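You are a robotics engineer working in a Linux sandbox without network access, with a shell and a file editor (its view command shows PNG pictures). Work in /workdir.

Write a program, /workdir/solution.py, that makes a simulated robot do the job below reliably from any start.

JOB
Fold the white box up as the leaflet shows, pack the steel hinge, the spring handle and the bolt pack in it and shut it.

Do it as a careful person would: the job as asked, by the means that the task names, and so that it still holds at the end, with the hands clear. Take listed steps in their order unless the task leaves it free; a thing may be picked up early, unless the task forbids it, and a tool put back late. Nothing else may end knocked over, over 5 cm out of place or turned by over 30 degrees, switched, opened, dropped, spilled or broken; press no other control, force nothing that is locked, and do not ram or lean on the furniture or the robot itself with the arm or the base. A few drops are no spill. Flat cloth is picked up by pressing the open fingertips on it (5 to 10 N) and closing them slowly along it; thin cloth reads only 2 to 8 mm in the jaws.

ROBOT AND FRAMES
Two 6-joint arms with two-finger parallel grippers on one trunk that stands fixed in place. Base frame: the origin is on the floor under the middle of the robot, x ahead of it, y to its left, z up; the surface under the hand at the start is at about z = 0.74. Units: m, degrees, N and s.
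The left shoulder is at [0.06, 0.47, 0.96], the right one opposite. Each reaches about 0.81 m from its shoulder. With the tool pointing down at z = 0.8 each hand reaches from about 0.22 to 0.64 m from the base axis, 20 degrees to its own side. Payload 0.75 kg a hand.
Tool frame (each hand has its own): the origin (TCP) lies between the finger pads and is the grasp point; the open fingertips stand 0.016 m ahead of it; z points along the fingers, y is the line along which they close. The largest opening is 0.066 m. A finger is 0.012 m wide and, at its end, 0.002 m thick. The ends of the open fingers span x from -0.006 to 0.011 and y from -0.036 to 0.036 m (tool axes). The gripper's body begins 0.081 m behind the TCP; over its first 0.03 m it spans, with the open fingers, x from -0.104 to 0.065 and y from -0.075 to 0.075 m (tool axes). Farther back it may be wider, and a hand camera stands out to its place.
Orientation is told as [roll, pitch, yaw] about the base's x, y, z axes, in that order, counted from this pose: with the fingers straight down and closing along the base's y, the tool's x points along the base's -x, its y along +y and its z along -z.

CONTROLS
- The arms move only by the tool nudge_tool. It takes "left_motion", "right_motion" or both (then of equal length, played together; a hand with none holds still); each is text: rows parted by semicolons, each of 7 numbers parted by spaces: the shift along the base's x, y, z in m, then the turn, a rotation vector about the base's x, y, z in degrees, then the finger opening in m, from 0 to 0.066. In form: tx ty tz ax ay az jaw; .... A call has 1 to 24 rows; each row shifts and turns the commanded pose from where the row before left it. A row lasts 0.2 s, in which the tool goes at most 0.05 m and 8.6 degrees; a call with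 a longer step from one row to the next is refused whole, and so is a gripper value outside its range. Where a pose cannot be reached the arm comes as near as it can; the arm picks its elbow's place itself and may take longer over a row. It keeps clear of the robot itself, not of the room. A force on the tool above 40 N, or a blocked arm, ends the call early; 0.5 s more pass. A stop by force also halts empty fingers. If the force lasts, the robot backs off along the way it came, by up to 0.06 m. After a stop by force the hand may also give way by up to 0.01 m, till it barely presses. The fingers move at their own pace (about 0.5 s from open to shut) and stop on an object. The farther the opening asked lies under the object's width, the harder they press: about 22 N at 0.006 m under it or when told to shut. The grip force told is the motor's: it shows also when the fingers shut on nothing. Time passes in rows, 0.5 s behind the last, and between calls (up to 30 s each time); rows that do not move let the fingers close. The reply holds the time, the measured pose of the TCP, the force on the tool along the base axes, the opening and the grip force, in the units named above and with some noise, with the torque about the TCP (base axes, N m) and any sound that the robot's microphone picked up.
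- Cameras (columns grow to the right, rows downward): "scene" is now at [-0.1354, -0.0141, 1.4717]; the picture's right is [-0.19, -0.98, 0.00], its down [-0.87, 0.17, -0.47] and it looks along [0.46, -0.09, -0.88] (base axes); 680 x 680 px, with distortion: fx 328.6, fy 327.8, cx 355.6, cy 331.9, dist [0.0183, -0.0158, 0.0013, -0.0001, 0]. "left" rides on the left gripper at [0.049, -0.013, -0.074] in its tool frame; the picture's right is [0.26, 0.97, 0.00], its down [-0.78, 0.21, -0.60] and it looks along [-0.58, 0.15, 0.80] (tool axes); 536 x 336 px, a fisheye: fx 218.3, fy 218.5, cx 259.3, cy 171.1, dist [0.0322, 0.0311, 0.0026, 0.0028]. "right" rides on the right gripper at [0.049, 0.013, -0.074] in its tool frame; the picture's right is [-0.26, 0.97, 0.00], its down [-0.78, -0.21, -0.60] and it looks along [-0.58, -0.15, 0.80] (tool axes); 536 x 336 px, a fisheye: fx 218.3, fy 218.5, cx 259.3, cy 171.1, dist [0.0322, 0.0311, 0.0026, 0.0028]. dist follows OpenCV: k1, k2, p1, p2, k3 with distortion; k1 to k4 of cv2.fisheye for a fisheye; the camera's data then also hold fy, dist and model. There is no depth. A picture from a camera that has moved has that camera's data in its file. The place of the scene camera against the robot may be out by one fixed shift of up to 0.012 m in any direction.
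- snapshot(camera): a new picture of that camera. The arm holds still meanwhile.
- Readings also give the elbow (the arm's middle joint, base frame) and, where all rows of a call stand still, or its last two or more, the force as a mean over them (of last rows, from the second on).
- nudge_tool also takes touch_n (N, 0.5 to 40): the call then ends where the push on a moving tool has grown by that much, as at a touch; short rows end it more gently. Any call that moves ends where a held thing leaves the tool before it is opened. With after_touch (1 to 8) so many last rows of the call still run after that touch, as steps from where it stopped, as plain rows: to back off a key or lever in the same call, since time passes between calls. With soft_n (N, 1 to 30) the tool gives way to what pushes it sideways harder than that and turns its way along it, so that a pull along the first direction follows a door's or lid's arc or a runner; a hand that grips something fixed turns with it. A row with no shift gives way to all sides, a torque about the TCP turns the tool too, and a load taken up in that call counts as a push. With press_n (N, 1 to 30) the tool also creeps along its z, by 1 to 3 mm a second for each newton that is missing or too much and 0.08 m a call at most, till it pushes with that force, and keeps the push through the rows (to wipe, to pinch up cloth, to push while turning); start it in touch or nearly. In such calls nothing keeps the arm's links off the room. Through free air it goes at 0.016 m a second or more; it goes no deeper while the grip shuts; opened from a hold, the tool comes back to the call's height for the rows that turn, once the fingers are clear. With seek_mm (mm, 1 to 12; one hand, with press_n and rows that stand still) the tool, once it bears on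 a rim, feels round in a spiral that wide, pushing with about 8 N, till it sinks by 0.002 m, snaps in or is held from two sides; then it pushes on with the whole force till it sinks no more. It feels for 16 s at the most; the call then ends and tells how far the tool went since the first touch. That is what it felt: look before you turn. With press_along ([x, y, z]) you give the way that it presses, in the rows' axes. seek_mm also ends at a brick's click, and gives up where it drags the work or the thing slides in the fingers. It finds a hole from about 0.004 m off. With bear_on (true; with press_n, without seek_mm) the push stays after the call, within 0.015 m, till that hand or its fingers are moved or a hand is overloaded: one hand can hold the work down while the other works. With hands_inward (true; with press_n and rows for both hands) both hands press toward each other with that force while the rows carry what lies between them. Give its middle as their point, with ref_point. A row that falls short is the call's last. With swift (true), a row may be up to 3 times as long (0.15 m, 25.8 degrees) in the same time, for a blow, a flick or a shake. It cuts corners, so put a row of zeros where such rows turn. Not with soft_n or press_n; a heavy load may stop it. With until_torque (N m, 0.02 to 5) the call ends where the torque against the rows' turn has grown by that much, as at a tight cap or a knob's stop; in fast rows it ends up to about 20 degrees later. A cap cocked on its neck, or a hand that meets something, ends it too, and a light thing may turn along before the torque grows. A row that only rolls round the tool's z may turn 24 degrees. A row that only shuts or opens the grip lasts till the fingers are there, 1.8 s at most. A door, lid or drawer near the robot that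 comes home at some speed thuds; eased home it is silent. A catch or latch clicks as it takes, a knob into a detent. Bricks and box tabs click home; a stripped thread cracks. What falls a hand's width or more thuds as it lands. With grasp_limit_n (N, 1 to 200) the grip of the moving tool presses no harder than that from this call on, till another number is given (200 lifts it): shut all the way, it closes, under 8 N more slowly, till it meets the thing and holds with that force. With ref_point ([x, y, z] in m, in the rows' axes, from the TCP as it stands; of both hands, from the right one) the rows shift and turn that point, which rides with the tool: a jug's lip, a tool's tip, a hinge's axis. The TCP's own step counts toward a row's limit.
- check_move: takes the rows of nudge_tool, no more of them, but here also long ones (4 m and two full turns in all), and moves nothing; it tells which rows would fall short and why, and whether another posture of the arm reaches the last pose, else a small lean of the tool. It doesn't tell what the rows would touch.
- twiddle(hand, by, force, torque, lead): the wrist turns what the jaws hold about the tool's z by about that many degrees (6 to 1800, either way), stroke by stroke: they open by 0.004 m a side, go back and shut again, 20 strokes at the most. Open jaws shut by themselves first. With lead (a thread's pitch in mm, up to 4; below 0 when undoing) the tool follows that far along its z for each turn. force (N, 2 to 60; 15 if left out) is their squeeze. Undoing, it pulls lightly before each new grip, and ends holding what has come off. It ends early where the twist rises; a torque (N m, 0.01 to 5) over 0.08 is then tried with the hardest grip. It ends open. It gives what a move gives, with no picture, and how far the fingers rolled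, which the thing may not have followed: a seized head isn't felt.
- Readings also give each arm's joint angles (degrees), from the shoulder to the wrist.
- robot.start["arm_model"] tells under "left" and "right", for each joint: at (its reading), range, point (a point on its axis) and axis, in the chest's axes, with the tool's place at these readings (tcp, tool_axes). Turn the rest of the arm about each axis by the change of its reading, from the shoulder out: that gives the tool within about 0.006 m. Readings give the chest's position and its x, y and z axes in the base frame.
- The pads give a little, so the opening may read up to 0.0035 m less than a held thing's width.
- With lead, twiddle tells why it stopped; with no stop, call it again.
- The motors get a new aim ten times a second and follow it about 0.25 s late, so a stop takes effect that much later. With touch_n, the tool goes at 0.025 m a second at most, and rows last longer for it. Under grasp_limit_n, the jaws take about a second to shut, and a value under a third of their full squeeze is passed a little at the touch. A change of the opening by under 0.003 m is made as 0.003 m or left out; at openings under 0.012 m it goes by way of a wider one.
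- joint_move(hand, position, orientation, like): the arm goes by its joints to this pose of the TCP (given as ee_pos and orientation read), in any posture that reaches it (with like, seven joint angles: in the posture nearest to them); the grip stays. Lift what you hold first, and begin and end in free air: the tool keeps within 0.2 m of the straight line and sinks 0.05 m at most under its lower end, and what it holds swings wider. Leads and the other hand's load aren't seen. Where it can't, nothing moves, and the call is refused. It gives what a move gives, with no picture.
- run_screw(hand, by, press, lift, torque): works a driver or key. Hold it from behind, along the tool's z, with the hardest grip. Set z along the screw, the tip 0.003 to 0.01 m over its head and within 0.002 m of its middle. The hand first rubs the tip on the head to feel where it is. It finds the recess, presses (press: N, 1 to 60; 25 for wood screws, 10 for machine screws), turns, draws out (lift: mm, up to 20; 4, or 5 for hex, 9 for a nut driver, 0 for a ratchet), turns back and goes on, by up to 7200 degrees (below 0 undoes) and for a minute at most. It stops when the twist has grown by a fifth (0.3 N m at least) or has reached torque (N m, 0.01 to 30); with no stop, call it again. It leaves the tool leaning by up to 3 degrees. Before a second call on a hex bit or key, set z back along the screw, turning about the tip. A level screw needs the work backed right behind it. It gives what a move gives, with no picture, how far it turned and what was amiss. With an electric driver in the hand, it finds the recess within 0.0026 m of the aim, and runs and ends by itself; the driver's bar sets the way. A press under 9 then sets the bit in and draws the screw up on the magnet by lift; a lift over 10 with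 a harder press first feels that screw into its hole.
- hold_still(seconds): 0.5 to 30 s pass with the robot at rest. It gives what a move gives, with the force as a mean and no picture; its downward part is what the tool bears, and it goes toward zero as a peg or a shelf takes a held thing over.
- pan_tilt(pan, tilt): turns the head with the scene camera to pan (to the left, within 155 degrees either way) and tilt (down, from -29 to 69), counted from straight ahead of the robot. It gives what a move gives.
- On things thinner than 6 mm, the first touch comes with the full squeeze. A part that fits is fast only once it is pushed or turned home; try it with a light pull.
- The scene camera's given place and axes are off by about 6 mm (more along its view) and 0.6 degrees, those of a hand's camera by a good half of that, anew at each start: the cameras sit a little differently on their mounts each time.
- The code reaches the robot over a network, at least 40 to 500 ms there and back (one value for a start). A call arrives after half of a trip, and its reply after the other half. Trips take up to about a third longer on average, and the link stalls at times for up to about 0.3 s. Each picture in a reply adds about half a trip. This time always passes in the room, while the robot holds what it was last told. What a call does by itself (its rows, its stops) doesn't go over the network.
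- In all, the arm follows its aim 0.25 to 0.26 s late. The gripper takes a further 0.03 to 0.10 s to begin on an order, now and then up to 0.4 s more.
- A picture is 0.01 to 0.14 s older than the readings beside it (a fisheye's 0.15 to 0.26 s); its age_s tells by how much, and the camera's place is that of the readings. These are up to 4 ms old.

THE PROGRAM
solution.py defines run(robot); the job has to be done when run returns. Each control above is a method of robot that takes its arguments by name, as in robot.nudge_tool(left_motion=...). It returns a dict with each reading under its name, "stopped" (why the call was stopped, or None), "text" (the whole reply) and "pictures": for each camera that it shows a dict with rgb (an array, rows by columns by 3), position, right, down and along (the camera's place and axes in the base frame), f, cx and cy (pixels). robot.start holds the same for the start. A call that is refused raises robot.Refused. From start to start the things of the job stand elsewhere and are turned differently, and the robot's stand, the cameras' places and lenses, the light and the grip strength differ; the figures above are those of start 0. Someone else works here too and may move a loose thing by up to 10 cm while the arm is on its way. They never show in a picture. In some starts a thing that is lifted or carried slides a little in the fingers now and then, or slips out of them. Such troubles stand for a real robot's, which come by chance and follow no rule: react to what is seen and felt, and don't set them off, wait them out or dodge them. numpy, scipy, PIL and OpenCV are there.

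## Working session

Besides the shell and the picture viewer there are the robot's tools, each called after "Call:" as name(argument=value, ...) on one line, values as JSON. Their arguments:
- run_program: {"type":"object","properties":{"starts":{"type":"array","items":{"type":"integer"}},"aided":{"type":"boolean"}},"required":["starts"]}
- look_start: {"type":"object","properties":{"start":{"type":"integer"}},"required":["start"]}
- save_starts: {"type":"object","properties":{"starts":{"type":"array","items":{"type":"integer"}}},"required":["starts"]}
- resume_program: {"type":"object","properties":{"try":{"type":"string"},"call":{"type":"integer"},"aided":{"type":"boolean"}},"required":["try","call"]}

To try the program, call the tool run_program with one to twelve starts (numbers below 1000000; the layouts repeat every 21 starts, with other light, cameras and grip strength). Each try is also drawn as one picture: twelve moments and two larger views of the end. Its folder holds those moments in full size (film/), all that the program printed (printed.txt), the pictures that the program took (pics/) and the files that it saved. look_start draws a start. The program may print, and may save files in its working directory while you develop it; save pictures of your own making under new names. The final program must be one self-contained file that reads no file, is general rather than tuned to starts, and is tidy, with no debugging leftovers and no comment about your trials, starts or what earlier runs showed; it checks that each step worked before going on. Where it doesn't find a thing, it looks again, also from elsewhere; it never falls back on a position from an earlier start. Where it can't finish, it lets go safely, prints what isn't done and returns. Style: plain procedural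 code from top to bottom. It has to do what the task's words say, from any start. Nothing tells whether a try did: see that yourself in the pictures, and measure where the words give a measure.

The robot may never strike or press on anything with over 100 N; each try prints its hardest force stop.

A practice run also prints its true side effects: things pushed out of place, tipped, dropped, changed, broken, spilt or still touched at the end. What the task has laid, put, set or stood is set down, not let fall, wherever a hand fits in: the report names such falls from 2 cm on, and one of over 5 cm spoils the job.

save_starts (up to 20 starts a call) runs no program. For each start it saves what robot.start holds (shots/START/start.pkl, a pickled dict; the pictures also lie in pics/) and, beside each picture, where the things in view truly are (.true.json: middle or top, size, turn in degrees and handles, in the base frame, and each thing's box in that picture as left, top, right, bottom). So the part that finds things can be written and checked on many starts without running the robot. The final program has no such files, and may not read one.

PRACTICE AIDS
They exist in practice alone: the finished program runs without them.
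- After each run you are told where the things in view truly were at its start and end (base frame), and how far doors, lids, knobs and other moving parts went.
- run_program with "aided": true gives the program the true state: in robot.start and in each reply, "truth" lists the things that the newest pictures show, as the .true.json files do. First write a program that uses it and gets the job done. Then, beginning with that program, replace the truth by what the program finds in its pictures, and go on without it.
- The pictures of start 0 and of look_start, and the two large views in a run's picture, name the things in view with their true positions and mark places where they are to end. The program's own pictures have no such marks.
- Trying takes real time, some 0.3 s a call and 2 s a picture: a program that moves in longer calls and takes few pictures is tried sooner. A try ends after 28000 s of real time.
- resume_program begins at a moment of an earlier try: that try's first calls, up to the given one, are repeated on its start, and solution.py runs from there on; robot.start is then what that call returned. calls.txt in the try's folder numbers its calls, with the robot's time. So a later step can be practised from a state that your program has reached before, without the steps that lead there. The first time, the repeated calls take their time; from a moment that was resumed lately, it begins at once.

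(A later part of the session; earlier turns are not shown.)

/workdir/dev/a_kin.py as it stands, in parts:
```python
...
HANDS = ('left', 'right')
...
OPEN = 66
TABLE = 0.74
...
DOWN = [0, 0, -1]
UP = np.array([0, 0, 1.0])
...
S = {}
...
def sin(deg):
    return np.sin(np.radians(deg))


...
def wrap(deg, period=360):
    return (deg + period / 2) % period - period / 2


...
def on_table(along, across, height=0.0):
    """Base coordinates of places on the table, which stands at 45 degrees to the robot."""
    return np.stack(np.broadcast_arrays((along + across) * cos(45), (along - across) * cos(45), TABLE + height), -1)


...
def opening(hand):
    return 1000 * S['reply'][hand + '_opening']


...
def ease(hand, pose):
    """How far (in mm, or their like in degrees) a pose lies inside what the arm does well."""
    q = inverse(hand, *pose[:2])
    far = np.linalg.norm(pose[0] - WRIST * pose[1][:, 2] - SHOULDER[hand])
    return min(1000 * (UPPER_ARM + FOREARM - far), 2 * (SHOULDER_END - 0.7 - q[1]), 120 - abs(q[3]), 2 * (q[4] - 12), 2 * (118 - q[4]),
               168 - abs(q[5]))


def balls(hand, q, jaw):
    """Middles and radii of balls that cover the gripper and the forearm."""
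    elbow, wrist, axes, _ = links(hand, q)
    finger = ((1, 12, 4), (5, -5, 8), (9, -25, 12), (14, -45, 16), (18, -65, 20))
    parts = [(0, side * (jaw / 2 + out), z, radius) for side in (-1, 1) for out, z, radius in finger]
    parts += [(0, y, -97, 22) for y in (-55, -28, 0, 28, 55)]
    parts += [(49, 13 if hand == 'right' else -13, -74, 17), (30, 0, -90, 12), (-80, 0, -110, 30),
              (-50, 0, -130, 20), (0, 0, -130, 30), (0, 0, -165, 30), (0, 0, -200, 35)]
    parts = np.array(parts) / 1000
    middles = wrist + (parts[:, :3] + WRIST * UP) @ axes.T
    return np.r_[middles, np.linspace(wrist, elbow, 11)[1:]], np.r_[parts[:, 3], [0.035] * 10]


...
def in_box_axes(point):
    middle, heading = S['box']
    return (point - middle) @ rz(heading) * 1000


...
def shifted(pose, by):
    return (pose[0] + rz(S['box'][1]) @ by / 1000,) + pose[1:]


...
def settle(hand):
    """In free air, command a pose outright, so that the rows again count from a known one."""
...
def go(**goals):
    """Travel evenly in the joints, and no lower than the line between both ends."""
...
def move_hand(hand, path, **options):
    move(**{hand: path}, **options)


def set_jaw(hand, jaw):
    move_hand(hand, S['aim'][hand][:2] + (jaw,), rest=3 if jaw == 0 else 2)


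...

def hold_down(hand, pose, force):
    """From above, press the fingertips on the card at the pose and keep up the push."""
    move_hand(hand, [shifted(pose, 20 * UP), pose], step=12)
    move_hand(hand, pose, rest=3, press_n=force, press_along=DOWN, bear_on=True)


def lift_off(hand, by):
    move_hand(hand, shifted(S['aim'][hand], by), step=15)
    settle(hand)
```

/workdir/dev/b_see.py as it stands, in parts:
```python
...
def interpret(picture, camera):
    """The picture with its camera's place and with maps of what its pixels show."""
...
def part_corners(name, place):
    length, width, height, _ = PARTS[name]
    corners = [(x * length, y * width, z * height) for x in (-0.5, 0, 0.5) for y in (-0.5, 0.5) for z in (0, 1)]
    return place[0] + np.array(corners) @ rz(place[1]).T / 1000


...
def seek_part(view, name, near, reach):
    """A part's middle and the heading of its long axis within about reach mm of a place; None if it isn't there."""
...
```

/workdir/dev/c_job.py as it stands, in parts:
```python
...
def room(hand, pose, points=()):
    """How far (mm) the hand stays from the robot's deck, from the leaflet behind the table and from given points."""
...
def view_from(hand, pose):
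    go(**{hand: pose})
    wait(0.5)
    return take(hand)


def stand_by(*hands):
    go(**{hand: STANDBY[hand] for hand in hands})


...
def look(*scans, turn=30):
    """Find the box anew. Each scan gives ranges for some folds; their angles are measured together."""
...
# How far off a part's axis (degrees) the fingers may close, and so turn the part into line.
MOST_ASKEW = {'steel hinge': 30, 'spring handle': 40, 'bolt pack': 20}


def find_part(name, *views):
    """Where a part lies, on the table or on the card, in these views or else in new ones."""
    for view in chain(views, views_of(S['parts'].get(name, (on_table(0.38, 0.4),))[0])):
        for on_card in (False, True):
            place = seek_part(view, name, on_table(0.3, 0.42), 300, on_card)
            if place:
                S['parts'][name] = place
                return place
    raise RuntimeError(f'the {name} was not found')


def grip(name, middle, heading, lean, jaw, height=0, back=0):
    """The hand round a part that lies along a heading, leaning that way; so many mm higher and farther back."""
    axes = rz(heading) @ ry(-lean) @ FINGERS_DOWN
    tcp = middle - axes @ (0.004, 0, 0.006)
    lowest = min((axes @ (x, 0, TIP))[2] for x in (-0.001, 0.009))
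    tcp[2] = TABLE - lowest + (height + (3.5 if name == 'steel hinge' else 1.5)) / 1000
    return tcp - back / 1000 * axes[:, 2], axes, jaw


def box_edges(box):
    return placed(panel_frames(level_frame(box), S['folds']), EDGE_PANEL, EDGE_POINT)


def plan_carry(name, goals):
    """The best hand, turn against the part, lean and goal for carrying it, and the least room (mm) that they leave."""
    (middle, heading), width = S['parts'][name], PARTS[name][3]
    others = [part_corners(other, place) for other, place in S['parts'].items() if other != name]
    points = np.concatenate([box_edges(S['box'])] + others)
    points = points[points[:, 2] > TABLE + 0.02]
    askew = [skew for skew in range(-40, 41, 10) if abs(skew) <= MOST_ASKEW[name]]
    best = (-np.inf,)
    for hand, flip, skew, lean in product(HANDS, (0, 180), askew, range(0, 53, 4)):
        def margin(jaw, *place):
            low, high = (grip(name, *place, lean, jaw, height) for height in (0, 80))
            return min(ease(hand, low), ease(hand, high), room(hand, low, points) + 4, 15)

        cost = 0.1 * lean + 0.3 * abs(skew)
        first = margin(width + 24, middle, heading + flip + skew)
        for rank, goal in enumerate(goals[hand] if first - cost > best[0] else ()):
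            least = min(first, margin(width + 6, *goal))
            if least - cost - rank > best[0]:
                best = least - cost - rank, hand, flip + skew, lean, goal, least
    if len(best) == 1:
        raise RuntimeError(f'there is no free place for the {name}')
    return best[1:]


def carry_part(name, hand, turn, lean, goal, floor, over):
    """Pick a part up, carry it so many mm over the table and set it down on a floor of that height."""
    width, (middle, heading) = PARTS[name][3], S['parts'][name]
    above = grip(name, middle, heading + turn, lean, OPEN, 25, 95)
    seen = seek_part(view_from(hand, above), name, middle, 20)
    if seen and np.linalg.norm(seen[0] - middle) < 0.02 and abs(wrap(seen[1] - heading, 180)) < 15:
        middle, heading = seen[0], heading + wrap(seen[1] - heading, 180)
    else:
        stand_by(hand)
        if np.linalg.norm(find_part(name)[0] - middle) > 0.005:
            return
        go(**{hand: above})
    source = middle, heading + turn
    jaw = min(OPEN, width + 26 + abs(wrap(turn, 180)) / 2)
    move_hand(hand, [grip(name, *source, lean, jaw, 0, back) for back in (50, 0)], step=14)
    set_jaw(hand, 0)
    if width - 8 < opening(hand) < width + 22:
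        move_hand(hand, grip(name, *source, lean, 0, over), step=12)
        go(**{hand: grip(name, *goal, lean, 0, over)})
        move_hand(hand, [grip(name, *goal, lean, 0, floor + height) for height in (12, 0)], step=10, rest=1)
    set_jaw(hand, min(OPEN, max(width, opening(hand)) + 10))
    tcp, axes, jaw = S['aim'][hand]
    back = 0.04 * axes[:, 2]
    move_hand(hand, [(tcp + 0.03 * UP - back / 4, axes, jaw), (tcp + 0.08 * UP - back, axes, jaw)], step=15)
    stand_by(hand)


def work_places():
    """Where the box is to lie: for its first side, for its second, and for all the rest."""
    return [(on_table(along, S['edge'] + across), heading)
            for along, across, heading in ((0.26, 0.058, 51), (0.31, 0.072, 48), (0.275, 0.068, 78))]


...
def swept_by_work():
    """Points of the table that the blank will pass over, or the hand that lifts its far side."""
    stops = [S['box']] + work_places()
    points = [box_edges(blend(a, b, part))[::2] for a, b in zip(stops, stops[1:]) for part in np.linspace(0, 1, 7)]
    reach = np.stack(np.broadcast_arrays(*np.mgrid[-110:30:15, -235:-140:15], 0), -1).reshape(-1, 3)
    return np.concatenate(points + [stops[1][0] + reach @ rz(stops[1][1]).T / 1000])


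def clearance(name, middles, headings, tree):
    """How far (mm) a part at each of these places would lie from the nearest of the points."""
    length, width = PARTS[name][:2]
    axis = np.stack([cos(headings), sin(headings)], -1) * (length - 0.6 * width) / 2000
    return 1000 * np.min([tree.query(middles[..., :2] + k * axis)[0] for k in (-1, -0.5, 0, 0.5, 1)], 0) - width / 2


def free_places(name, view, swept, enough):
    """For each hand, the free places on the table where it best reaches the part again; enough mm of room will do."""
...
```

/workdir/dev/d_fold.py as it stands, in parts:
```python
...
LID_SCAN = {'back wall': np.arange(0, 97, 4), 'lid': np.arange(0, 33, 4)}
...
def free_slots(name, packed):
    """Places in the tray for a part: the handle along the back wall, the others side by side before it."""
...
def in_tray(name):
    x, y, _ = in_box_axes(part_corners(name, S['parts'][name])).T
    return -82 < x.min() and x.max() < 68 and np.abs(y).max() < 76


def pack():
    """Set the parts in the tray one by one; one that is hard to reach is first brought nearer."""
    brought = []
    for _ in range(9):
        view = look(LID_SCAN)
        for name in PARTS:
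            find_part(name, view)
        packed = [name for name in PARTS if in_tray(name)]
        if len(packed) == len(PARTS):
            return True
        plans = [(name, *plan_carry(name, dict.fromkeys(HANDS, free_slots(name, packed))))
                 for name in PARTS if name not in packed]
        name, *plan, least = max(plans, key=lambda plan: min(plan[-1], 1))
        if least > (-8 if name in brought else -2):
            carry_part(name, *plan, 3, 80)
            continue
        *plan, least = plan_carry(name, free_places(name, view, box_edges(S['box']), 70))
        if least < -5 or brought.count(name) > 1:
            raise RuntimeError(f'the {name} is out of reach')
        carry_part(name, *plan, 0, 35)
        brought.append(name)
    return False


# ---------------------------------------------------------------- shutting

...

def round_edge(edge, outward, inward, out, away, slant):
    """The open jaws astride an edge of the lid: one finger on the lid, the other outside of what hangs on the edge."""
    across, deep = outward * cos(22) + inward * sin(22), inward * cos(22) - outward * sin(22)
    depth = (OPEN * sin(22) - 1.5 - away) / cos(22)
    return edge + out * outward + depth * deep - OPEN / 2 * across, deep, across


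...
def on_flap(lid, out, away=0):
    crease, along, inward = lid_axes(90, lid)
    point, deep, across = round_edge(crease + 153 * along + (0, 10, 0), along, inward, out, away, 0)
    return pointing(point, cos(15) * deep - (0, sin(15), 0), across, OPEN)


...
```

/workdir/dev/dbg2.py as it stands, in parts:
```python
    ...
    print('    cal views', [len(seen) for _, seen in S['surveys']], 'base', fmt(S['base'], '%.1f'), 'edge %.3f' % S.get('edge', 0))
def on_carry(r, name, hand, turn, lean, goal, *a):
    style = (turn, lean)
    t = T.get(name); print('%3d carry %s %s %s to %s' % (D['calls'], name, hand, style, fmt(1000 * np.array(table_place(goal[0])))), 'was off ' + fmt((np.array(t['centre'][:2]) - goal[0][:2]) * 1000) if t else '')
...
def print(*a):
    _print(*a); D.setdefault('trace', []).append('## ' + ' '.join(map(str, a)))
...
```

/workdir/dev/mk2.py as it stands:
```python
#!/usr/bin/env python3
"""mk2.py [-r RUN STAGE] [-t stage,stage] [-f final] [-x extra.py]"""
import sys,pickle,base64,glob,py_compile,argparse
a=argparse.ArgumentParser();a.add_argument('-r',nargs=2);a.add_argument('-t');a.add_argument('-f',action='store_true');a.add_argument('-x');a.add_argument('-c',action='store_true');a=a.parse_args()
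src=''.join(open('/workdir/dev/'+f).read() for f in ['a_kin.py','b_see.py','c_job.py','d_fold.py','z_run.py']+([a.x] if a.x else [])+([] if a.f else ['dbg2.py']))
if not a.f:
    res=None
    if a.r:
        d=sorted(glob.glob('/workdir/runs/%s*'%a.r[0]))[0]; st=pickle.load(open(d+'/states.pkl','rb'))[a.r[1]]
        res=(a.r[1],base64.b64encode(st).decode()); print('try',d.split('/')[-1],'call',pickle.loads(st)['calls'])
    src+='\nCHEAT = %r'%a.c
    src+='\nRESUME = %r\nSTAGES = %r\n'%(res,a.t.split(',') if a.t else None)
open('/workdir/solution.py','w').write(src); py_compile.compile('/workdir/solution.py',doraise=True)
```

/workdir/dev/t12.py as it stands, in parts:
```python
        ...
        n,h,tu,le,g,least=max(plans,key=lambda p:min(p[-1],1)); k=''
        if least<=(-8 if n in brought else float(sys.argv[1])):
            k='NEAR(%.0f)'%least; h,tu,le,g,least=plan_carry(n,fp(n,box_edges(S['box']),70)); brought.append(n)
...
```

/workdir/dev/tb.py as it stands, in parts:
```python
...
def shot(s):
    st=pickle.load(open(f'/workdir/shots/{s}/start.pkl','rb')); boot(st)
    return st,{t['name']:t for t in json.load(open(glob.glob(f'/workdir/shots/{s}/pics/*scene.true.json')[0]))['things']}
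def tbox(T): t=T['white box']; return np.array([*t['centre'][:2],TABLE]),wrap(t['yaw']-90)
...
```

```bash
cd /workdir/dev; python3 - <<'E'
s=open('c_job.py').read()
s=s.replace('''        for on_card in (False, True):
            place = seek_part(view, name, on_table(0.3, 0.42), 300, on_card)
            if place:
                S['parts'][name] = place
                return place
''','''        place = seek_part(view, name, on_table(0.3, 0.42), 300)
        if place:
            S['parts'][name] = place
            return place
''')
s=s.replace("(height + (3.5 if name == 'steel hinge' else 1.5)) / 1000","(height + (3 if name == 'steel hinge' else 1)) / 1000")
a=s.index("    source = middle, heading + turn"); b=s.index("def work_places")
s=s[:a]+'''    source = middle, heading + turn
    jaw = min(OPEN, width + 26 + abs(wrap(turn, 180)) / 2)
    feel_down(hand, [grip(name, *source, lean, jaw, 10, back) for back in (50, 0)])
    set_jaw(hand, 0)
    if holding():
        lift_off(hand, 20 * UP)
        move_hand(hand, grip(name, *source, lean, 0, over), step=15)
        go(**{hand: grip(name, *goal, lean, 0, over)})
        if holding():
            feel_down(hand, [grip(name, *goal, lean, 0, floor + 10)])
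    set_jaw(hand, min(OPEN, max(width, opening(hand)) + 10))
    tcp, axes, jaw = S['aim'][hand]
    back = 0.04 * axes[:, 2]
    move_hand(hand, [(tcp + 0.03 * UP - back / 4, axes, jaw), (tcp + 0.08 * UP - back, axes, jaw)], step=15)
    settle(hand)
    stand_by(hand)


'''+s[b:]
s=s.replace('''    """Pick a part up, carry it so many mm over the table and set it down on a floor of that height."""
''','''    """Pick a part up, carry it so many mm over the table and set it down on a floor of that height."""
    def holding():
        return width - 8 < opening(hand) < width + 22

''')
open('c_job.py','w').write(s)
s=open('a_kin.py').read()
a=s.index("def hold_down"); b=s.index("def lift_off")
s=s[:a]+'''def feel_down(hand, path, force=2, **options):
    """Follow a path to just above a surface, then sink till the hand bears on it."""
    move_hand(hand, path, step=12)
    move_hand(hand, path[-1], rest=3, press_n=force, press_along=DOWN, **options)


def hold_down(hand, pose, force):
    """From above, press the fingertips on the card at the pose and keep up the push."""
    feel_down(hand, [shifted(pose, 20 * UP), pose], force, bear_on=True)


'''+s[b:]
open('a_kin.py','w').write(s)
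s=open('d_fold.py').read()
s=s.replace("if least > (-8 if name in brought else -2):","if least > (-6 if name in brought else 3):")
s=s.replace("def round_edge(edge, outward, inward, out, away, slant):","def round_edge(edge, outward, inward, out, away):").replace("inward, out, away, slant)","inward, out, away)").replace("inward, out, away, 0)","inward, out, away)")
open('d_fold.py','w').write(s)
E
sed -i 's/(-8 if n in brought/(-6 if n in brought/' t12.py; python3 t12.py 3
```

```text
 0  | han r 0,28 (-34,-19) m15 | hin r 0,16 (21,-35) m15 | pac r 180,36 (21,27) m7 t1.8
 1  | han r 0,20 (-34,-0) m11 | hin l 0,8 (21,-35) m15 | pac r 160,36 (21,27) m7 t1.9
 2  | han l 0,8 (-34,-0) m15 | hin r 0,16 (21,-35) m15 | pac r 0,8 (21,27) m13 t2.5
 3  | han r 0,12 (-34,-0) m15 | hin l 0,8 (21,-35) m15 | pac r 180,36 (21,27) m7 t1.8
 4  | han l 0,8 (-34,-0) m15 | NEAR(3)hin l 0,40 (132,-185) m4 | hin l 0,24 (21,35) m11 | pac r 0,12 (21,-27) m13 t3.0
 5  | NEAR(1)han r 0,48 (17,-247) m2 | han r 0,48 (-34,-19) m6 | hin l 0,8 (21,-35) m15 | pac r 180,28 (21,27) m11 t2.9
 6  | han l 0,8 (-34,-0) m15 | NEAR(3)hin l 0,40 (132,-185) m4 | hin l 0,24 (21,35) m11 | pac r 180,12 (21,-27) m13 t2.7
 7  | han r 0,20 (-34,-10) m15 | hin r 0,16 (21,-35) m15 | pac r 180,32 (21,27) m10 t1.9
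 8  | han r 0,20 (-34,-10) m15 | hin l 0,8 (21,-35) m15 | pac r 170,32 (21,27) m10 t1.9
 9  | han r 0,40 (-34,-19) m10 | hin r 0,16 (21,-35) m15 | pac r 180,8 (21,27) m13 t1.8
10  | han r 0,4 (-34,-0) m15 | hin l 0,8 (21,-35) m15 | pac r 180,32 (21,27) m10 t1.7
11  | han r 0,44 (-34,-19) m10 | hin l 0,8 (21,-35) m15 | pac r 170,48 (21,27) m5 t1.9
12  | han r 0,44 (-34,-10) m6 | hin r 0,16 (21,-35) m15 | pac r 0,8 (21,27) m10 t2.7
13  | han r 0,0 (-34,-0) m15 | hin l 0,8 (21,-35) m15 | pac r 180,8 (21,27) m13 t1.8
14  | han r 0,0 (-34,-0) m15 | hin l 0,8 (21,-35) m15 | pac r 180,12 (21,27) m13 t1.8
15  | han r 0,40 (-34,-19) m10 | hin l 0,8 (21,-35) m15 | pac r 180,24 (21,27) m12 t2.1
16  | han l 0,44 (-34,-10) m6 | hin l 0,8 (21,-35) m15 | pac r 180,8 (21,27) m13 t1.8
17  | han r 0,32 (-34,-19) m13 | hin l 0,8 (21,-35) m15 | pac r 0,36 (21,27) m7 t2.4
18  | han l 0,8 (-34,-0) m15 | NEAR(3)hin l 0,40 (132,-185) m4 | hin l 0,24 (21,35) m11 | pac r 180,36 (21,-27) m10 t2.7
19  | hin l 0,8 (21,-35) m15 | pac r 0,36 (21,27) m7 | NEAR(-2)han r 0,44 (-57,-195) m-19 | han r 0,16 (-34,-0) m15 t3.7
```

```bash
cd /workdir/dev; python3 - <<'E'
s=open('a_kin.py').read()
s=s.replace("(49, 13 if hand == 'right' else -13, -74, 17)","(52, 13 if hand == 'right' else -13, -81, 23)")
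open('a_kin.py','w').write(s)
s=open('c_job.py').read()
a=s.index("def plan_carry"); b=s.index("def work_places")
s=s[:a]+'''def plan_carry(name, goals):
    """The best hand, turn against the part, leans at both ends and goal for carrying it, and the least room (mm) left."""
    def margin(hand, place, lean, jaw):
        low, middle, high = (grip(name, *place, lean, jaw, height) for height in (0, 20, 80))
        least = min(ease(hand, low), ease(hand, high), 15)
        return least if least < -20 else min(least, room(hand, low, points) + 4, room(hand, middle, points) + 4)

    (middle, heading), width = S['parts'][name], PARTS[name][3]
    others = [part_corners(other, place) for other, place in S['parts'].items() if other != name]
    points = np.concatenate([box_edges(S['box'])] + others)
    points = points[points[:, 2] > TABLE + 0.02]
    turns = [flip + skew for flip in (0, 180) for skew in range(-40, 41, 10) if abs(skew) <= MOST_ASKEW[name]]
    plans = []
    for hand in HANDS:
        ends = [(margin(hand, goal, lean, width + 6), rank, lean, goal) for rank, goal in enumerate(goals[hand]) for lean in LEANS]
        for turn, lean in product(turns, LEANS):
            first = margin(hand, (middle, heading + turn), lean, width + 24)
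            for last, rank, end_lean, goal in ends if first > -30 else ():
                if 0 <= lean - end_lean <= MOST_TILT:
                    cost = 0.1 * lean + 0.25 * (lean - end_lean) + 0.3 * abs(wrap(turn, 180)) + 0.5 * rank
                    plans.append((min(first, last) + (first + last) / 2 - cost, hand, turn, (lean, end_lean), goal, min(first, last)))
    return max(plans, key=lambda plan: plan[0], default=(0, None, 0, None, None, -np.inf))[1:]


def carry_part(name, hand, turn, leans, goal, floor, over):
    """Pick a part up, carry it so many mm over the table and set it down on a floor of that height.

    Where the hand leans less at the goal, the part's far end comes down first, and the part swivels between the pads.
    """
    def holding():
        return width - 8 < opening(hand) < width + 22

    (length, _, _, width), (middle, heading), (lean, end_lean) = PARTS[name], S['parts'][name], leans
    above = grip(name, middle, heading + turn, lean, OPEN, 25, 95)
    seen = seek_part(view_from(hand, above), name, middle, 20)
    if seen and np.linalg.norm(seen[0] - middle) < 0.02 and abs(wrap(seen[1] - heading, 180)) < 15:
        middle, heading = seen[0], heading + wrap(seen[1] - heading, 180)
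    else:
        stand_by(hand)
        if np.linalg.norm(find_part(name)[0] - middle) > 0.005:
            return
        go(**{hand: above})
    source, dip = (middle, heading + turn), length / 2 * sin(lean - end_lean)
    jaw = min(OPEN, width + 26 + abs(wrap(turn, 180)) / 2)
    feel_down(hand, [grip(name, *source, lean, jaw, 10, back) for back in (50, 0)])
    set_jaw(hand, 0)
    if holding():
        lift_off(hand, 20 * UP)
        move_hand(hand, grip(name, *source, lean, 0, over + dip), step=15)
        go(**{hand: grip(name, *goal, end_lean, 0, over + dip)})
        if holding():
            feel_down(hand, [grip(name, *goal, end_lean, 0, floor + 10)], 2 + dip / 6)
    set_jaw(hand, min(OPEN, max(width, opening(hand)) + 10))
    tcp, axes, jaw = S['aim'][hand]
    back = 0.04 * axes[:, 2]
    move_hand(hand, [(tcp + 0.03 * UP - back / 4, axes, jaw), (tcp + 0.08 * UP - back, axes, jaw)], step=15)
    settle(hand)
    stand_by(hand)


'''+s[b:]
s=s.replace("""MOST_ASKEW = {'steel hinge': 30, 'spring handle': 40, 'bolt pack': 20}
""","""MOST_ASKEW = {'steel hinge': 30, 'spring handle': 40, 'bolt pack': 20}
LEANS, MOST_TILT = range(0, 53, 4), 28
""")
open('c_job.py','w').write(s)
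s=open('d_fold.py').read()
a=s.index("def pack()"); b=s.index("# ---------------------------------------------------------------- shutting")
s=s[:a]+'''def pack():
    """Set the parts in the tray one by one, until all are seen to lie there."""
    for _ in range(7):
        view = look(LID_SCAN)
        for name in PARTS:
            find_part(name, view)
        packed = [name for name in PARTS if in_tray(name)]
        if len(packed) == len(PARTS):
            return True
        plans = [(name, *plan_carry(name, dict.fromkeys(HANDS, free_slots(name, packed))))
                 for name in PARTS if name not in packed]
        *plan, least = max(plans, key=lambda plan: min(plan[-1], 1))
        if least < -8:
            raise RuntimeError(f'the {plan[0]} is out of reach')
        carry_part(*plan, 3, 75)
    return False


'''+s[b:]
open('d_fold.py','w').write(s)
E
cat > t12.py <<'E'
exec(open('tb.py').read())
for s in range(20):
    st,T=shot(s); S['box']=tbox(T); S['end']=0.65
    for n in PARTS: S['parts'][n]=(np.array([*T[n]['centre'][:2],TABLE]),T[n]['yaw'])
    o='%2d '%s; sw=swept_by_work(); tree=cKDTree(sw[:,:2]); t=time.time()
    v=interpret(st['pictures']['scene'],'scene'); v['clear']|=True; v['wood']|=True
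    def fp(n,sw,e=32): return free_places(n,v,np.concatenate([sw]+[part_corners(k,p) for k,p in S['parts'].items() if k!=n]),e)
    for it in range(4):
        way=[n for n in PARTS if clearance(n,*S['parts'][n],tree)<12]
        if not way: break
        n,h,tu,le,g,least=max([(n,*plan_carry(n,fp(n,sw))) for n in way],key=lambda p:min(p[-1],5)); S['parts'][n]=g
        o+=' %s %s%d,%d>%d m%.0f'%(n.split()[1][:3],h[0],tu,*le,least)
    S['box']=(on_table(0.285,0.262),74); S['folds'].update({'near side':89,'far side':89,'near front ear':90,'far front ear':90,'near back ear':85,'far back ear':85,'front wall':90,'wall top':82,'inner wall':98,'back wall':23,'lid':10,'near wing':60,'far wing':60,'flap':54})
    for it in range(9):
        packed=[n for n in PARTS if in_tray(n)]
        if len(packed)==3: break
        plans=[(n,*plan_carry(n,dict.fromkeys(HANDS,free_slots(n,packed)))) for n in PARTS if n not in packed]
        n,h,tu,le,g,least=max(plans,key=lambda p:min(p[-1],1)); k=''
        S['parts'][n]=g; x,y,_=in_box_axes(g[0]); o+=' | %s %s%d,%d>%d y%.0f m%.0f'%(n.split()[1][:3],h[0],tu,*le,y,least)
    print(o,'t%.0f'%(time.time()-t))
E
python3 t12.py
```

```text
 0  han r180,44>36 m11 hin r180,24>24 m15 | han r0,28>12 y-0 m15 | hin r0,16>16 y-35 m15 | pac r180,40>24 y27 m12 t2
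 1  han r180,40>36 m15 hin l0,8>8 m15 | han r0,24>12 y-0 m15 | hin l0,8>8 y-35 m15 | pac r160,44>24 y27 m12 t2
 2  han r180,44>24 m15 hin l0,8>8 m15 pac r180,20>20 m15 | han r0,0>0 y-0 m15 | hin l0,8>8 y-35 m15 | pac r0,20>20 y27 m13 t2
 3  han r180,20>20 m15 hin l180,24>24 m15 | han r0,12>12 y-0 m15 | hin l0,8>8 y-35 m15 | pac r180,44>24 y27 m12 t1
 4  han l0,8>8 m15 hin l170,44>44 m8 pac r180,12>12 m15 | han l0,8>8 y-0 m15 | hin l0,44>24 y35 m8 | pac r0,12>12 y-27 m13 t2
 5  han r180,52>24 m7 hin l20,20>20 m15 | han r0,0>0 y-0 m15 | hin l0,8>8 y-35 m15 | pac r180,32>24 y27 m12 t1
 6  han l170,40>36 m14 hin r180,48>40 m14 | han l0,24>12 y-0 m15 | hin r0,40>24 y-35 m14 | pac r180,16>16 y27 m13 t1
 7  han r180,44>24 m11 hin r180,28>28 m15 | han r0,0>0 y-0 m15 | hin r0,24>24 y-35 m15 | pac r180,36>24 y27 m12 t2
 8  han r180,32>32 m15 hin l30,20>20 m15 | han r0,20>12 y-0 m15 | hin l0,8>8 y-35 m15 | pac r170,32>24 y27 m12 t1
 9  han r170,40>28 m15 hin l0,8>8 m15 | han r0,0>0 y-0 m15 | hin l0,8>8 y-35 m15 | pac r180,12>12 y27 m13 t2
10  han r180,32>28 m15 hin l0,8>8 m15 | han r0,4>4 y-0 m15 | hin l0,8>8 y-35 m15 | pac r180,32>24 y27 m12 t2
11  han r180,52>44 m8 hin l30,20>20 m15 | han r0,44>16 y-0 m12 | hin l0,8>8 y-35 m15 | pac r160,44>24 y27 m11 t1
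12  han r180,44>24 m11 hin r180,28>28 m15 pac r180,36>36 m15 | han r0,0>0 y-0 m15 | hin r0,16>16 y-35 m15 | pac r0,32>24 y27 m12 t2
13  han r180,24>24 m15 hin l0,8>8 m15 | han r0,0>0 y-0 m15 | hin l0,8>8 y-35 m15 | pac r180,8>8 y27 m13 t2
14  han r180,36>24 m15 hin l0,8>8 m15 | han r0,0>0 y-0 m15 | hin l0,8>8 y-35 m15 | pac r180,12>12 y27 m13 t2
15  han r180,36>24 m15 hin l0,24>24 m15 | han r0,0>0 y-0 m15 | hin l0,8>8 y-35 m15 | pac r180,24>24 y27 m12 t2
16  hin l0,8>8 m15 han l40,44>44 m4 | han l0,44>16 y-0 m6 | hin l0,8>8 y-35 m15 | pac r180,12>12 y27 m13 t1
17  han r180,48>40 m15 hin l0,12>12 m15 pac r180,40>40 m15 | han r0,36>12 y-0 m15 | hin l0,8>8 y-35 m15 | pac r0,40>24 y27 m12 t2
18  han l180,32>28 m15 hin r180,40>24 m15 | han l0,8>8 y-0 m15 | hin r0,16>16 y-35 m15 | pac r180,40>24 y27 m12 t2
19  han l40,36>36 m15 hin r180,44>44 m9 pac r160,48>48 m5 | han l0,24>12 y-0 m15 | hin r0,44>28 y-35 m9 | pac r0,48>24 y27 m5 t2
```

```bash
cd /workdir/dev; sed -i "s/def on_carry(r, name, hand, turn, lean, goal, \*a):/def on_carry(r, name, hand, turn, lean, goal, *a):/" dbg2.py; ./mk2.py -c -r 054 pack
```

```text
try 054_start5 call 337
```

Call:
resume_program(try="054_start5", call=337, aided=true)

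```text
start 5: the program ran to its end; ended at 845 s after 97 calls; force stops 0; side effects: none; picture: runs/056_start5/film.png
truly, at the start (base frame, m): white box middle [0.398, -0.147, 0.742], turned 136.0 degrees; steel hinge middle [0.549, 0.127, 0.749], turned -122.0 degrees; white box inside top [0.397, -0.148, 0.743], turned 136.0 degrees; spring handle middle [0.584, 0.012, 0.752], turned -151.0 degrees; bolt pack middle [0.63, -0.174, 0.75], turned -111.0 degrees; white box left back ear middle [0.404, -0.303, 0.741], turned to 0.0 degrees (shut 90.0, open 0.0); white box left side middle [0.479, -0.226, 0.742], turned to 0.0 degrees (shut 90.0, open 0.0); white box back wall middle [0.322, -0.225, 0.741], turned to 0.0 degrees (shut 90.0, open 0.0); white box left lid wing middle [0.322, -0.372, 0.741], turned to 0.0 degrees (shut 90.0, open 0.0); leaflet middle [0.504, -0.495, 0.873], turned -136.0 degrees; white box lid middle [0.251, -0.298, 0.741], turned to 0.0 degrees (shut 90.0, open 0.0); white box right front ear middle [0.392, 0.009, 0.742], turned to -0.0 degrees (shut 90.0, open 0.0); white box right side middle [0.317, -0.068, 0.742], turned to -0.0 degrees (shut 90.0, open 0.0); white box left front ear middle [0.554, -0.149, 0.742], turned to -0.0 degrees (shut 90.0, open 0.0); white box right back ear middle [0.242, -0.145, 0.741], turned to 0.0 degrees (shut 90.0, open 0.0); white box front wall middle [0.474, -0.07, 0.742], turned to -0.0 degrees (shut 90.0, open 0.0)
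truly, at the end (base frame, m): white box middle [0.395, 0.013, 0.741], turned 165.0 degrees; steel hinge middle [0.434, 0.028, 0.752], turned -105.0 degrees; white box inside top [0.395, 0.012, 0.743], turned 165.0 degrees; spring handle middle [0.399, -0.025, 0.755], turned 165.0 degrees; bolt pack middle [0.371, 0.038, 0.753], turned -98.0 degrees; white box lid flap middle [0.343, -0.182, 0.923], turned to 54.8 degrees (shut 90.0, open 0.0); leaflet middle [0.504, -0.495, 0.873], turned -136.0 degrees; white box lid middle [0.353, -0.146, 0.84], turned to 10.8 degrees (shut 90.0, open 0.0); white box wall top middle [0.415, 0.089, 0.795], turned to 81.9 degrees (shut 90.0, open 0.0); white box left lid wing middle [0.445, -0.158, 0.853], turned to 61.3 degrees (shut 90.0, open 0.0); white box right lid wing middle [0.267, -0.111, 0.853], turned to 58.8 degrees (shut 90.0, open 0.0); white box front wall middle [0.416, 0.092, 0.768], turned to 89.5 degrees (shut 90.0, open 0.0); white box inner wall middle [0.414, 0.086, 0.769], turned to 97.2 degrees (shut 90.0, open 0.0); white box right side middle [0.311, 0.036, 0.768], turned to 88.8 degrees (shut 90.0, open 0.0); white box back wall middle [0.369, -0.084, 0.76], turned to 43.4 degrees (shut 90.0, open 0.0); white box left back ear middle [0.43, -0.079, 0.769], turned to 85.4 degrees (shut 90.0, open 0.0)
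truly, parts that move: white box left back ear turns from 90 (shut) to 0 (open) degrees: 0 at the start, 0 to 90 on the way, 85.4 at the end; white box left side turns from 90 (shut) to 0 (open) degrees: 0 at the start, 0 to 88.8 on the way, 88.8 at the end; white box back wall turns from 90 (shut) to 0 (open) degrees: 0 at the start, 0 to 90.5 on the way, 43.4 at the end; white box left lid wing turns from 90 (shut) to 0 (open) degrees: 0 at the start, 0 to 61.3 on the way, 61.3 at the end; white box lid turns from 90 (shut) to 0 (open) degrees: 0 at the start, 0 to 25.4 on the way, 10.8 at the end; white box right front ear turns from 90 (shut) to 0 (open) degrees: -0 at the start, -0 to 89.6 on the way, 89.6 at the end; white box right side turns from 90 (shut) to 0 (open) degrees: -0 at the start, -0 to 88.8 on the way, 88.8 at the end; white box left front ear turns from 90 (shut) to 0 (open) degrees: -0 at the start, -0 to -0 on the way, -0 at the end
== pack 337
338 look s 0,-0,0 BW~28 LID~0 | s288 n269 a74 RS89 RF90 FW90 WT82 IW97 BW23 LID10 LW61 RW59 FL54
354 carry spring handle right (0, (48, 24)) to 264,297 was off -0,-2
355 look s 0,-0,0 BW~28 LID~0 | s288 n269 a74 RS89 LS89 RF90 RB85 LB84 FW90 WT82 IW97 BW23 LID10 LW61 RW59 FL54
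371 carry steel hinge left (180, (4, 4)) to 320,284 was off 6,1
372 look s 0,0,0 BW~28 LID~0 | s288 n269 a74 RS89 LS89 RF90 RB85 LB84 FW90 WT82 IW97 BW23 LID10 LW61 RW59 FL54
388 carry bolt pack right (-10, (28, 24)) to 290,230 was off 4,-3
389 look s 0,-0,0 BW~28 LID~0 | s288 n269 a74 RS89 LS89 RF90 RB85 LB84 FW90 WT82 IW97 BW23 LID10 LW61 RW59 FL54
== raise_lid 389
400 look s 0,-0,0 BW~40 LID~12 | s288 n270 a75 RS89 LS89 RF90 RB85 LB85 FW90 WT82 IW97 BW41 LID11 LW61 RW59 FL56
It did not yet work to raise_lid.
415 look s 0,-0,0 BW~48 LID~4 | s288 n270 a75 RS89 LS89 RF90 RB85 LB85 FW90 WT82 IW97 BW43 LID11 LW61 RW59 FL55
It did not yet work to raise_lid.
It did not yet work to raise_lid.
FAILED raise_lid
end 434 s288 n270 a75 RS89 LS89 RF90 RB85 LB85 FW90 WT82 IW97 BW43 LID11 LW61 RW59 FL55
```

```bash
cd /workdir/dev; grep -n "raise_lid" -A22 ../runs/056_start5/trace.txt | sed -n 1,16p | sed 's/RS89.*IW97//' | cut -c1-220; grep -n "def raise_lid" -B8 -A22 e6.py | cut -c1-220; grep -l "raise_lid" ../runs/*/printed.txt | tail -5
```

```text
45:## == raise_lid 389
46-391   s288 n269 a74  BW23 LID10 LW61 RW59 FL54 | r -298,-24,176 e -1,1,-1 F -0,-0,3 j0
47-393   s288 n269 a74  BW23 LID10 LW61 RW59 FL54 | r -255,-26,78 e -0,-1,-2 F -2,3,3 j0
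48-394   s288 n269 a74  BW69 LID17 LW61 RW59 FL54 | r -115,-26,184 e -2,-1,-3 F -4,3,0 j0
49-395   s288 n269 a74  BW90 LID25 LW61 RW59 FL54 | r -36,-27,158 e -2,-2,-2 F -4,2,2 j0
50-397   s288 n269 a74  BW67 LID16 LW61 RW59 FL54 | r -124,-25,167 e -2,-0,-1 F 5,-4,-3 j0
51-398   s288 n269 a74  BW42 LID11 LW61 RW59 FL54 | r -212,-24,186 e -2,1,1 F 3,-4,-2 j0
52-399   s288 n270 a75  BW41 LID11 LW61 RW59 FL56 | r -415,-22,242 e -2,2,2 F 3,-3,-0 j66
53-## 400 look s 0,-0,0 BW~40 LID~12 | s288 n270 a75  BW41 LID11 LW61 RW59 FL56
54:## It did not yet work to raise_lid.
55-402   s288 n270 a75  BW41 LID11 LW61 RW59 FL56 | l 265,159,224 e 1,-2,4 F -0,-0,2 j66
56-404   s288 n270 a75  BW41 LID11 LW61 RW59 FL56 | r -414,-16,239 e -1,1,-1 F 0,1,2 j66
57-406   s288 n270 a75  BW41 LID11 LW61 RW59 FL56 | r -298,-24,175 e -1,1,-2 F -0,-0,2 j0
58-408   s288 n270 a75  BW41 LID11 LW61 RW59 FL56 | r -255,-25,80 e -0,-0,-1 F -2,3,2 j0
59-409   s288 n270 a75  BW71 LID15 LW61 RW59 FL55 | r -115,-26,184 e -2,-1,-3 F -4,2,0 j0
60-410   s288 n270 a75  BW90 LID25 LW61 RW59 FL55 | r -36,-26,157 e -2,-1,-3 F -5,3,2 j0
175-    return at(p[0], y, p[2], lean, -90, jaw, 1)
176-def PUSH(bw, lid, u=115, w=-1.5, t=45): return on_lid(bw, lid, -25, u, w, 0.0, (t, 12))
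177-def corner(sy, bw, lid, o, w=0, u=105, t=22, jaw=66):
178-    hinge, along, inward = lid_axes(bw, lid); side = np.array([0, sy, 0])
179-    psi = min(68, 186 - bw - lid) if sy > 0 else 126 - bw - lid; u += 5 * sy
180-    across, deep = side * cs(t)[0] + inward * cs(t)[1], inward * cs(t)[0] - side * cs(t)[1]
181-    d = (jaw * cs(t)[1] - 1.5 - w) / cs(t)[0] - 6 * cs(psi)[1]
182-    return pose_at(hinge + u * along + (82.5 + o) * side + d * deep - jaw / 2 * across, cs(psi)[0] * deep - cs(psi)[1] * along, across, jaw / 1000)
183:def raise_lid():
184-    look(); bw, lid = 25, 10
185-    go(right=PUSH(bw, lid, 225, 30, 52), left=corner(1, 88, 18, 125, 25)); move(right=[PUSH(bw, lid, 205, -35, 52), PUSH(bw, lid, 135, -25, 52)], step=0.02); log('under', 'r')
186-    move(right=[PUSH(b, 12, 135, -10, 52) for b in (45, 60, 75)], step=0.02); log('up', 'r')
187-    move(right=[PUSH(88, 15, 125), PUSH(92, 22)], step=0.02); log('up', 'r'); wait(4)
188-    move(right=PUSH(75, 14, w=-25), step=0.02); log('rest'); snap('scene')
189-def tuck():
190-    look(); both = lambda *L: dict(left=[corner(1, *k) for k in L], right=[corner(-1, *k) for k in L])
191-    go(right=corner(-1, 75, 14, 35, 25)); move(right=[corner(-1, 75, 14, 35), corner(-1, 88, 18, 35)], step=0.015); log('in', 'r'); move(left=corner(1, 88, 18, 35, 25), step=0.02)
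192-    for k in ((88, 18, 35), (88, 18, 5), (88, 18, -22), (91, 26, -22), (91, 34, -22), (91, 42, -22), (91, 52, -20), (91, 62, -10)):
193-        move(**both(k), step=0.01); log('tuck', 'lr'); assert np.linalg.norm(true_box()[0] - S['box'][0]) < 0.03
194-    move(**both((91, 62, 20, 5), (91, 62, 30, 40)), step=0.012); log('free'); snap('scene')
195-    if ang('LID') < 48: raise Exception('not in')
196-def nose(lid, o, w=0, t=22, jaw=66):
197-    hinge, along, inward = lid_axes(90, lid); side = np.array([0, 1, 0])
198-    across, deep = along * cs(t)[0] + inward * cs(t)[1], inward * cs(t)[0] - along * cs(t)[1]
199-    d = (jaw * cs(t)[1] - 1.5 - w) / cs(t)[0]
200-    return pose_at(hinge + (153 + o) * along + 10 * side + d * deep - jaw / 2 * across, cs(15)[0] * deep - cs(15)[1] * side, across, jaw / 1000)
201-def shut():
202-    look(); STOP = lambda x, z=22: at(x, -10, z, (30, 15), -90)
203-    go(right=STOP(-125, 70), left=nose(60, 42, 50)); move(right=[STOP(-110), STOP(-88)], left=nose(60, 42, 14), step=0.012); log('stop', 'lr')
204-    for k, x in (((60, 42, 2), -86), ((61, 22), -82), ((62, 0), -76), ((64, -18), -70), ((70, -20), -70), ((76, -20), -70), ((80, -12), -74), ((80, 12), -86)):
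205-        move(left=nose(*k), right=STOP(x), step=0.008); log('flap', 'lr')
../runs/039_start5/printed.txt
../runs/056_start5/printed.txt
```

```bash
cd /workdir/dev; grep -n "raise_lid" -A36 ../runs/039_start5/printed.txt | sed 's/RS89.*IW9.//' | cut -c1-200; ls ../runs | sed -n 30,52p | tr '\n' ' '
```

```text
5:  File "solution.py", line 458, in raise_lid
6-    look(); bw, lid = ang('BW'), ang('LID')
7-                      ~~~^^^^^^
8-  File "solution.py", line 254, in ang
9-    def ang(k): return truth()[[n for n, v in SHORT.items() if v == k][0]]['now']
10-                       ~~~~~~~^^^^^^^^^^^^^^^^^^^^^^^^^^^^^^^^^^^^^^^^^^^^
11-KeyError: 'back wall'
12-
029_start5 030_start5 031_start5 032_start5 033_start5 034_start5 035_start5 036_start5 037_start5 038_start5 039_start5 040_start5 041_start5 042_start5 043_start5 044_start5 045_start5 046_start5 047_start5 048_start5 049_start5 050_start5 051_start5 
```

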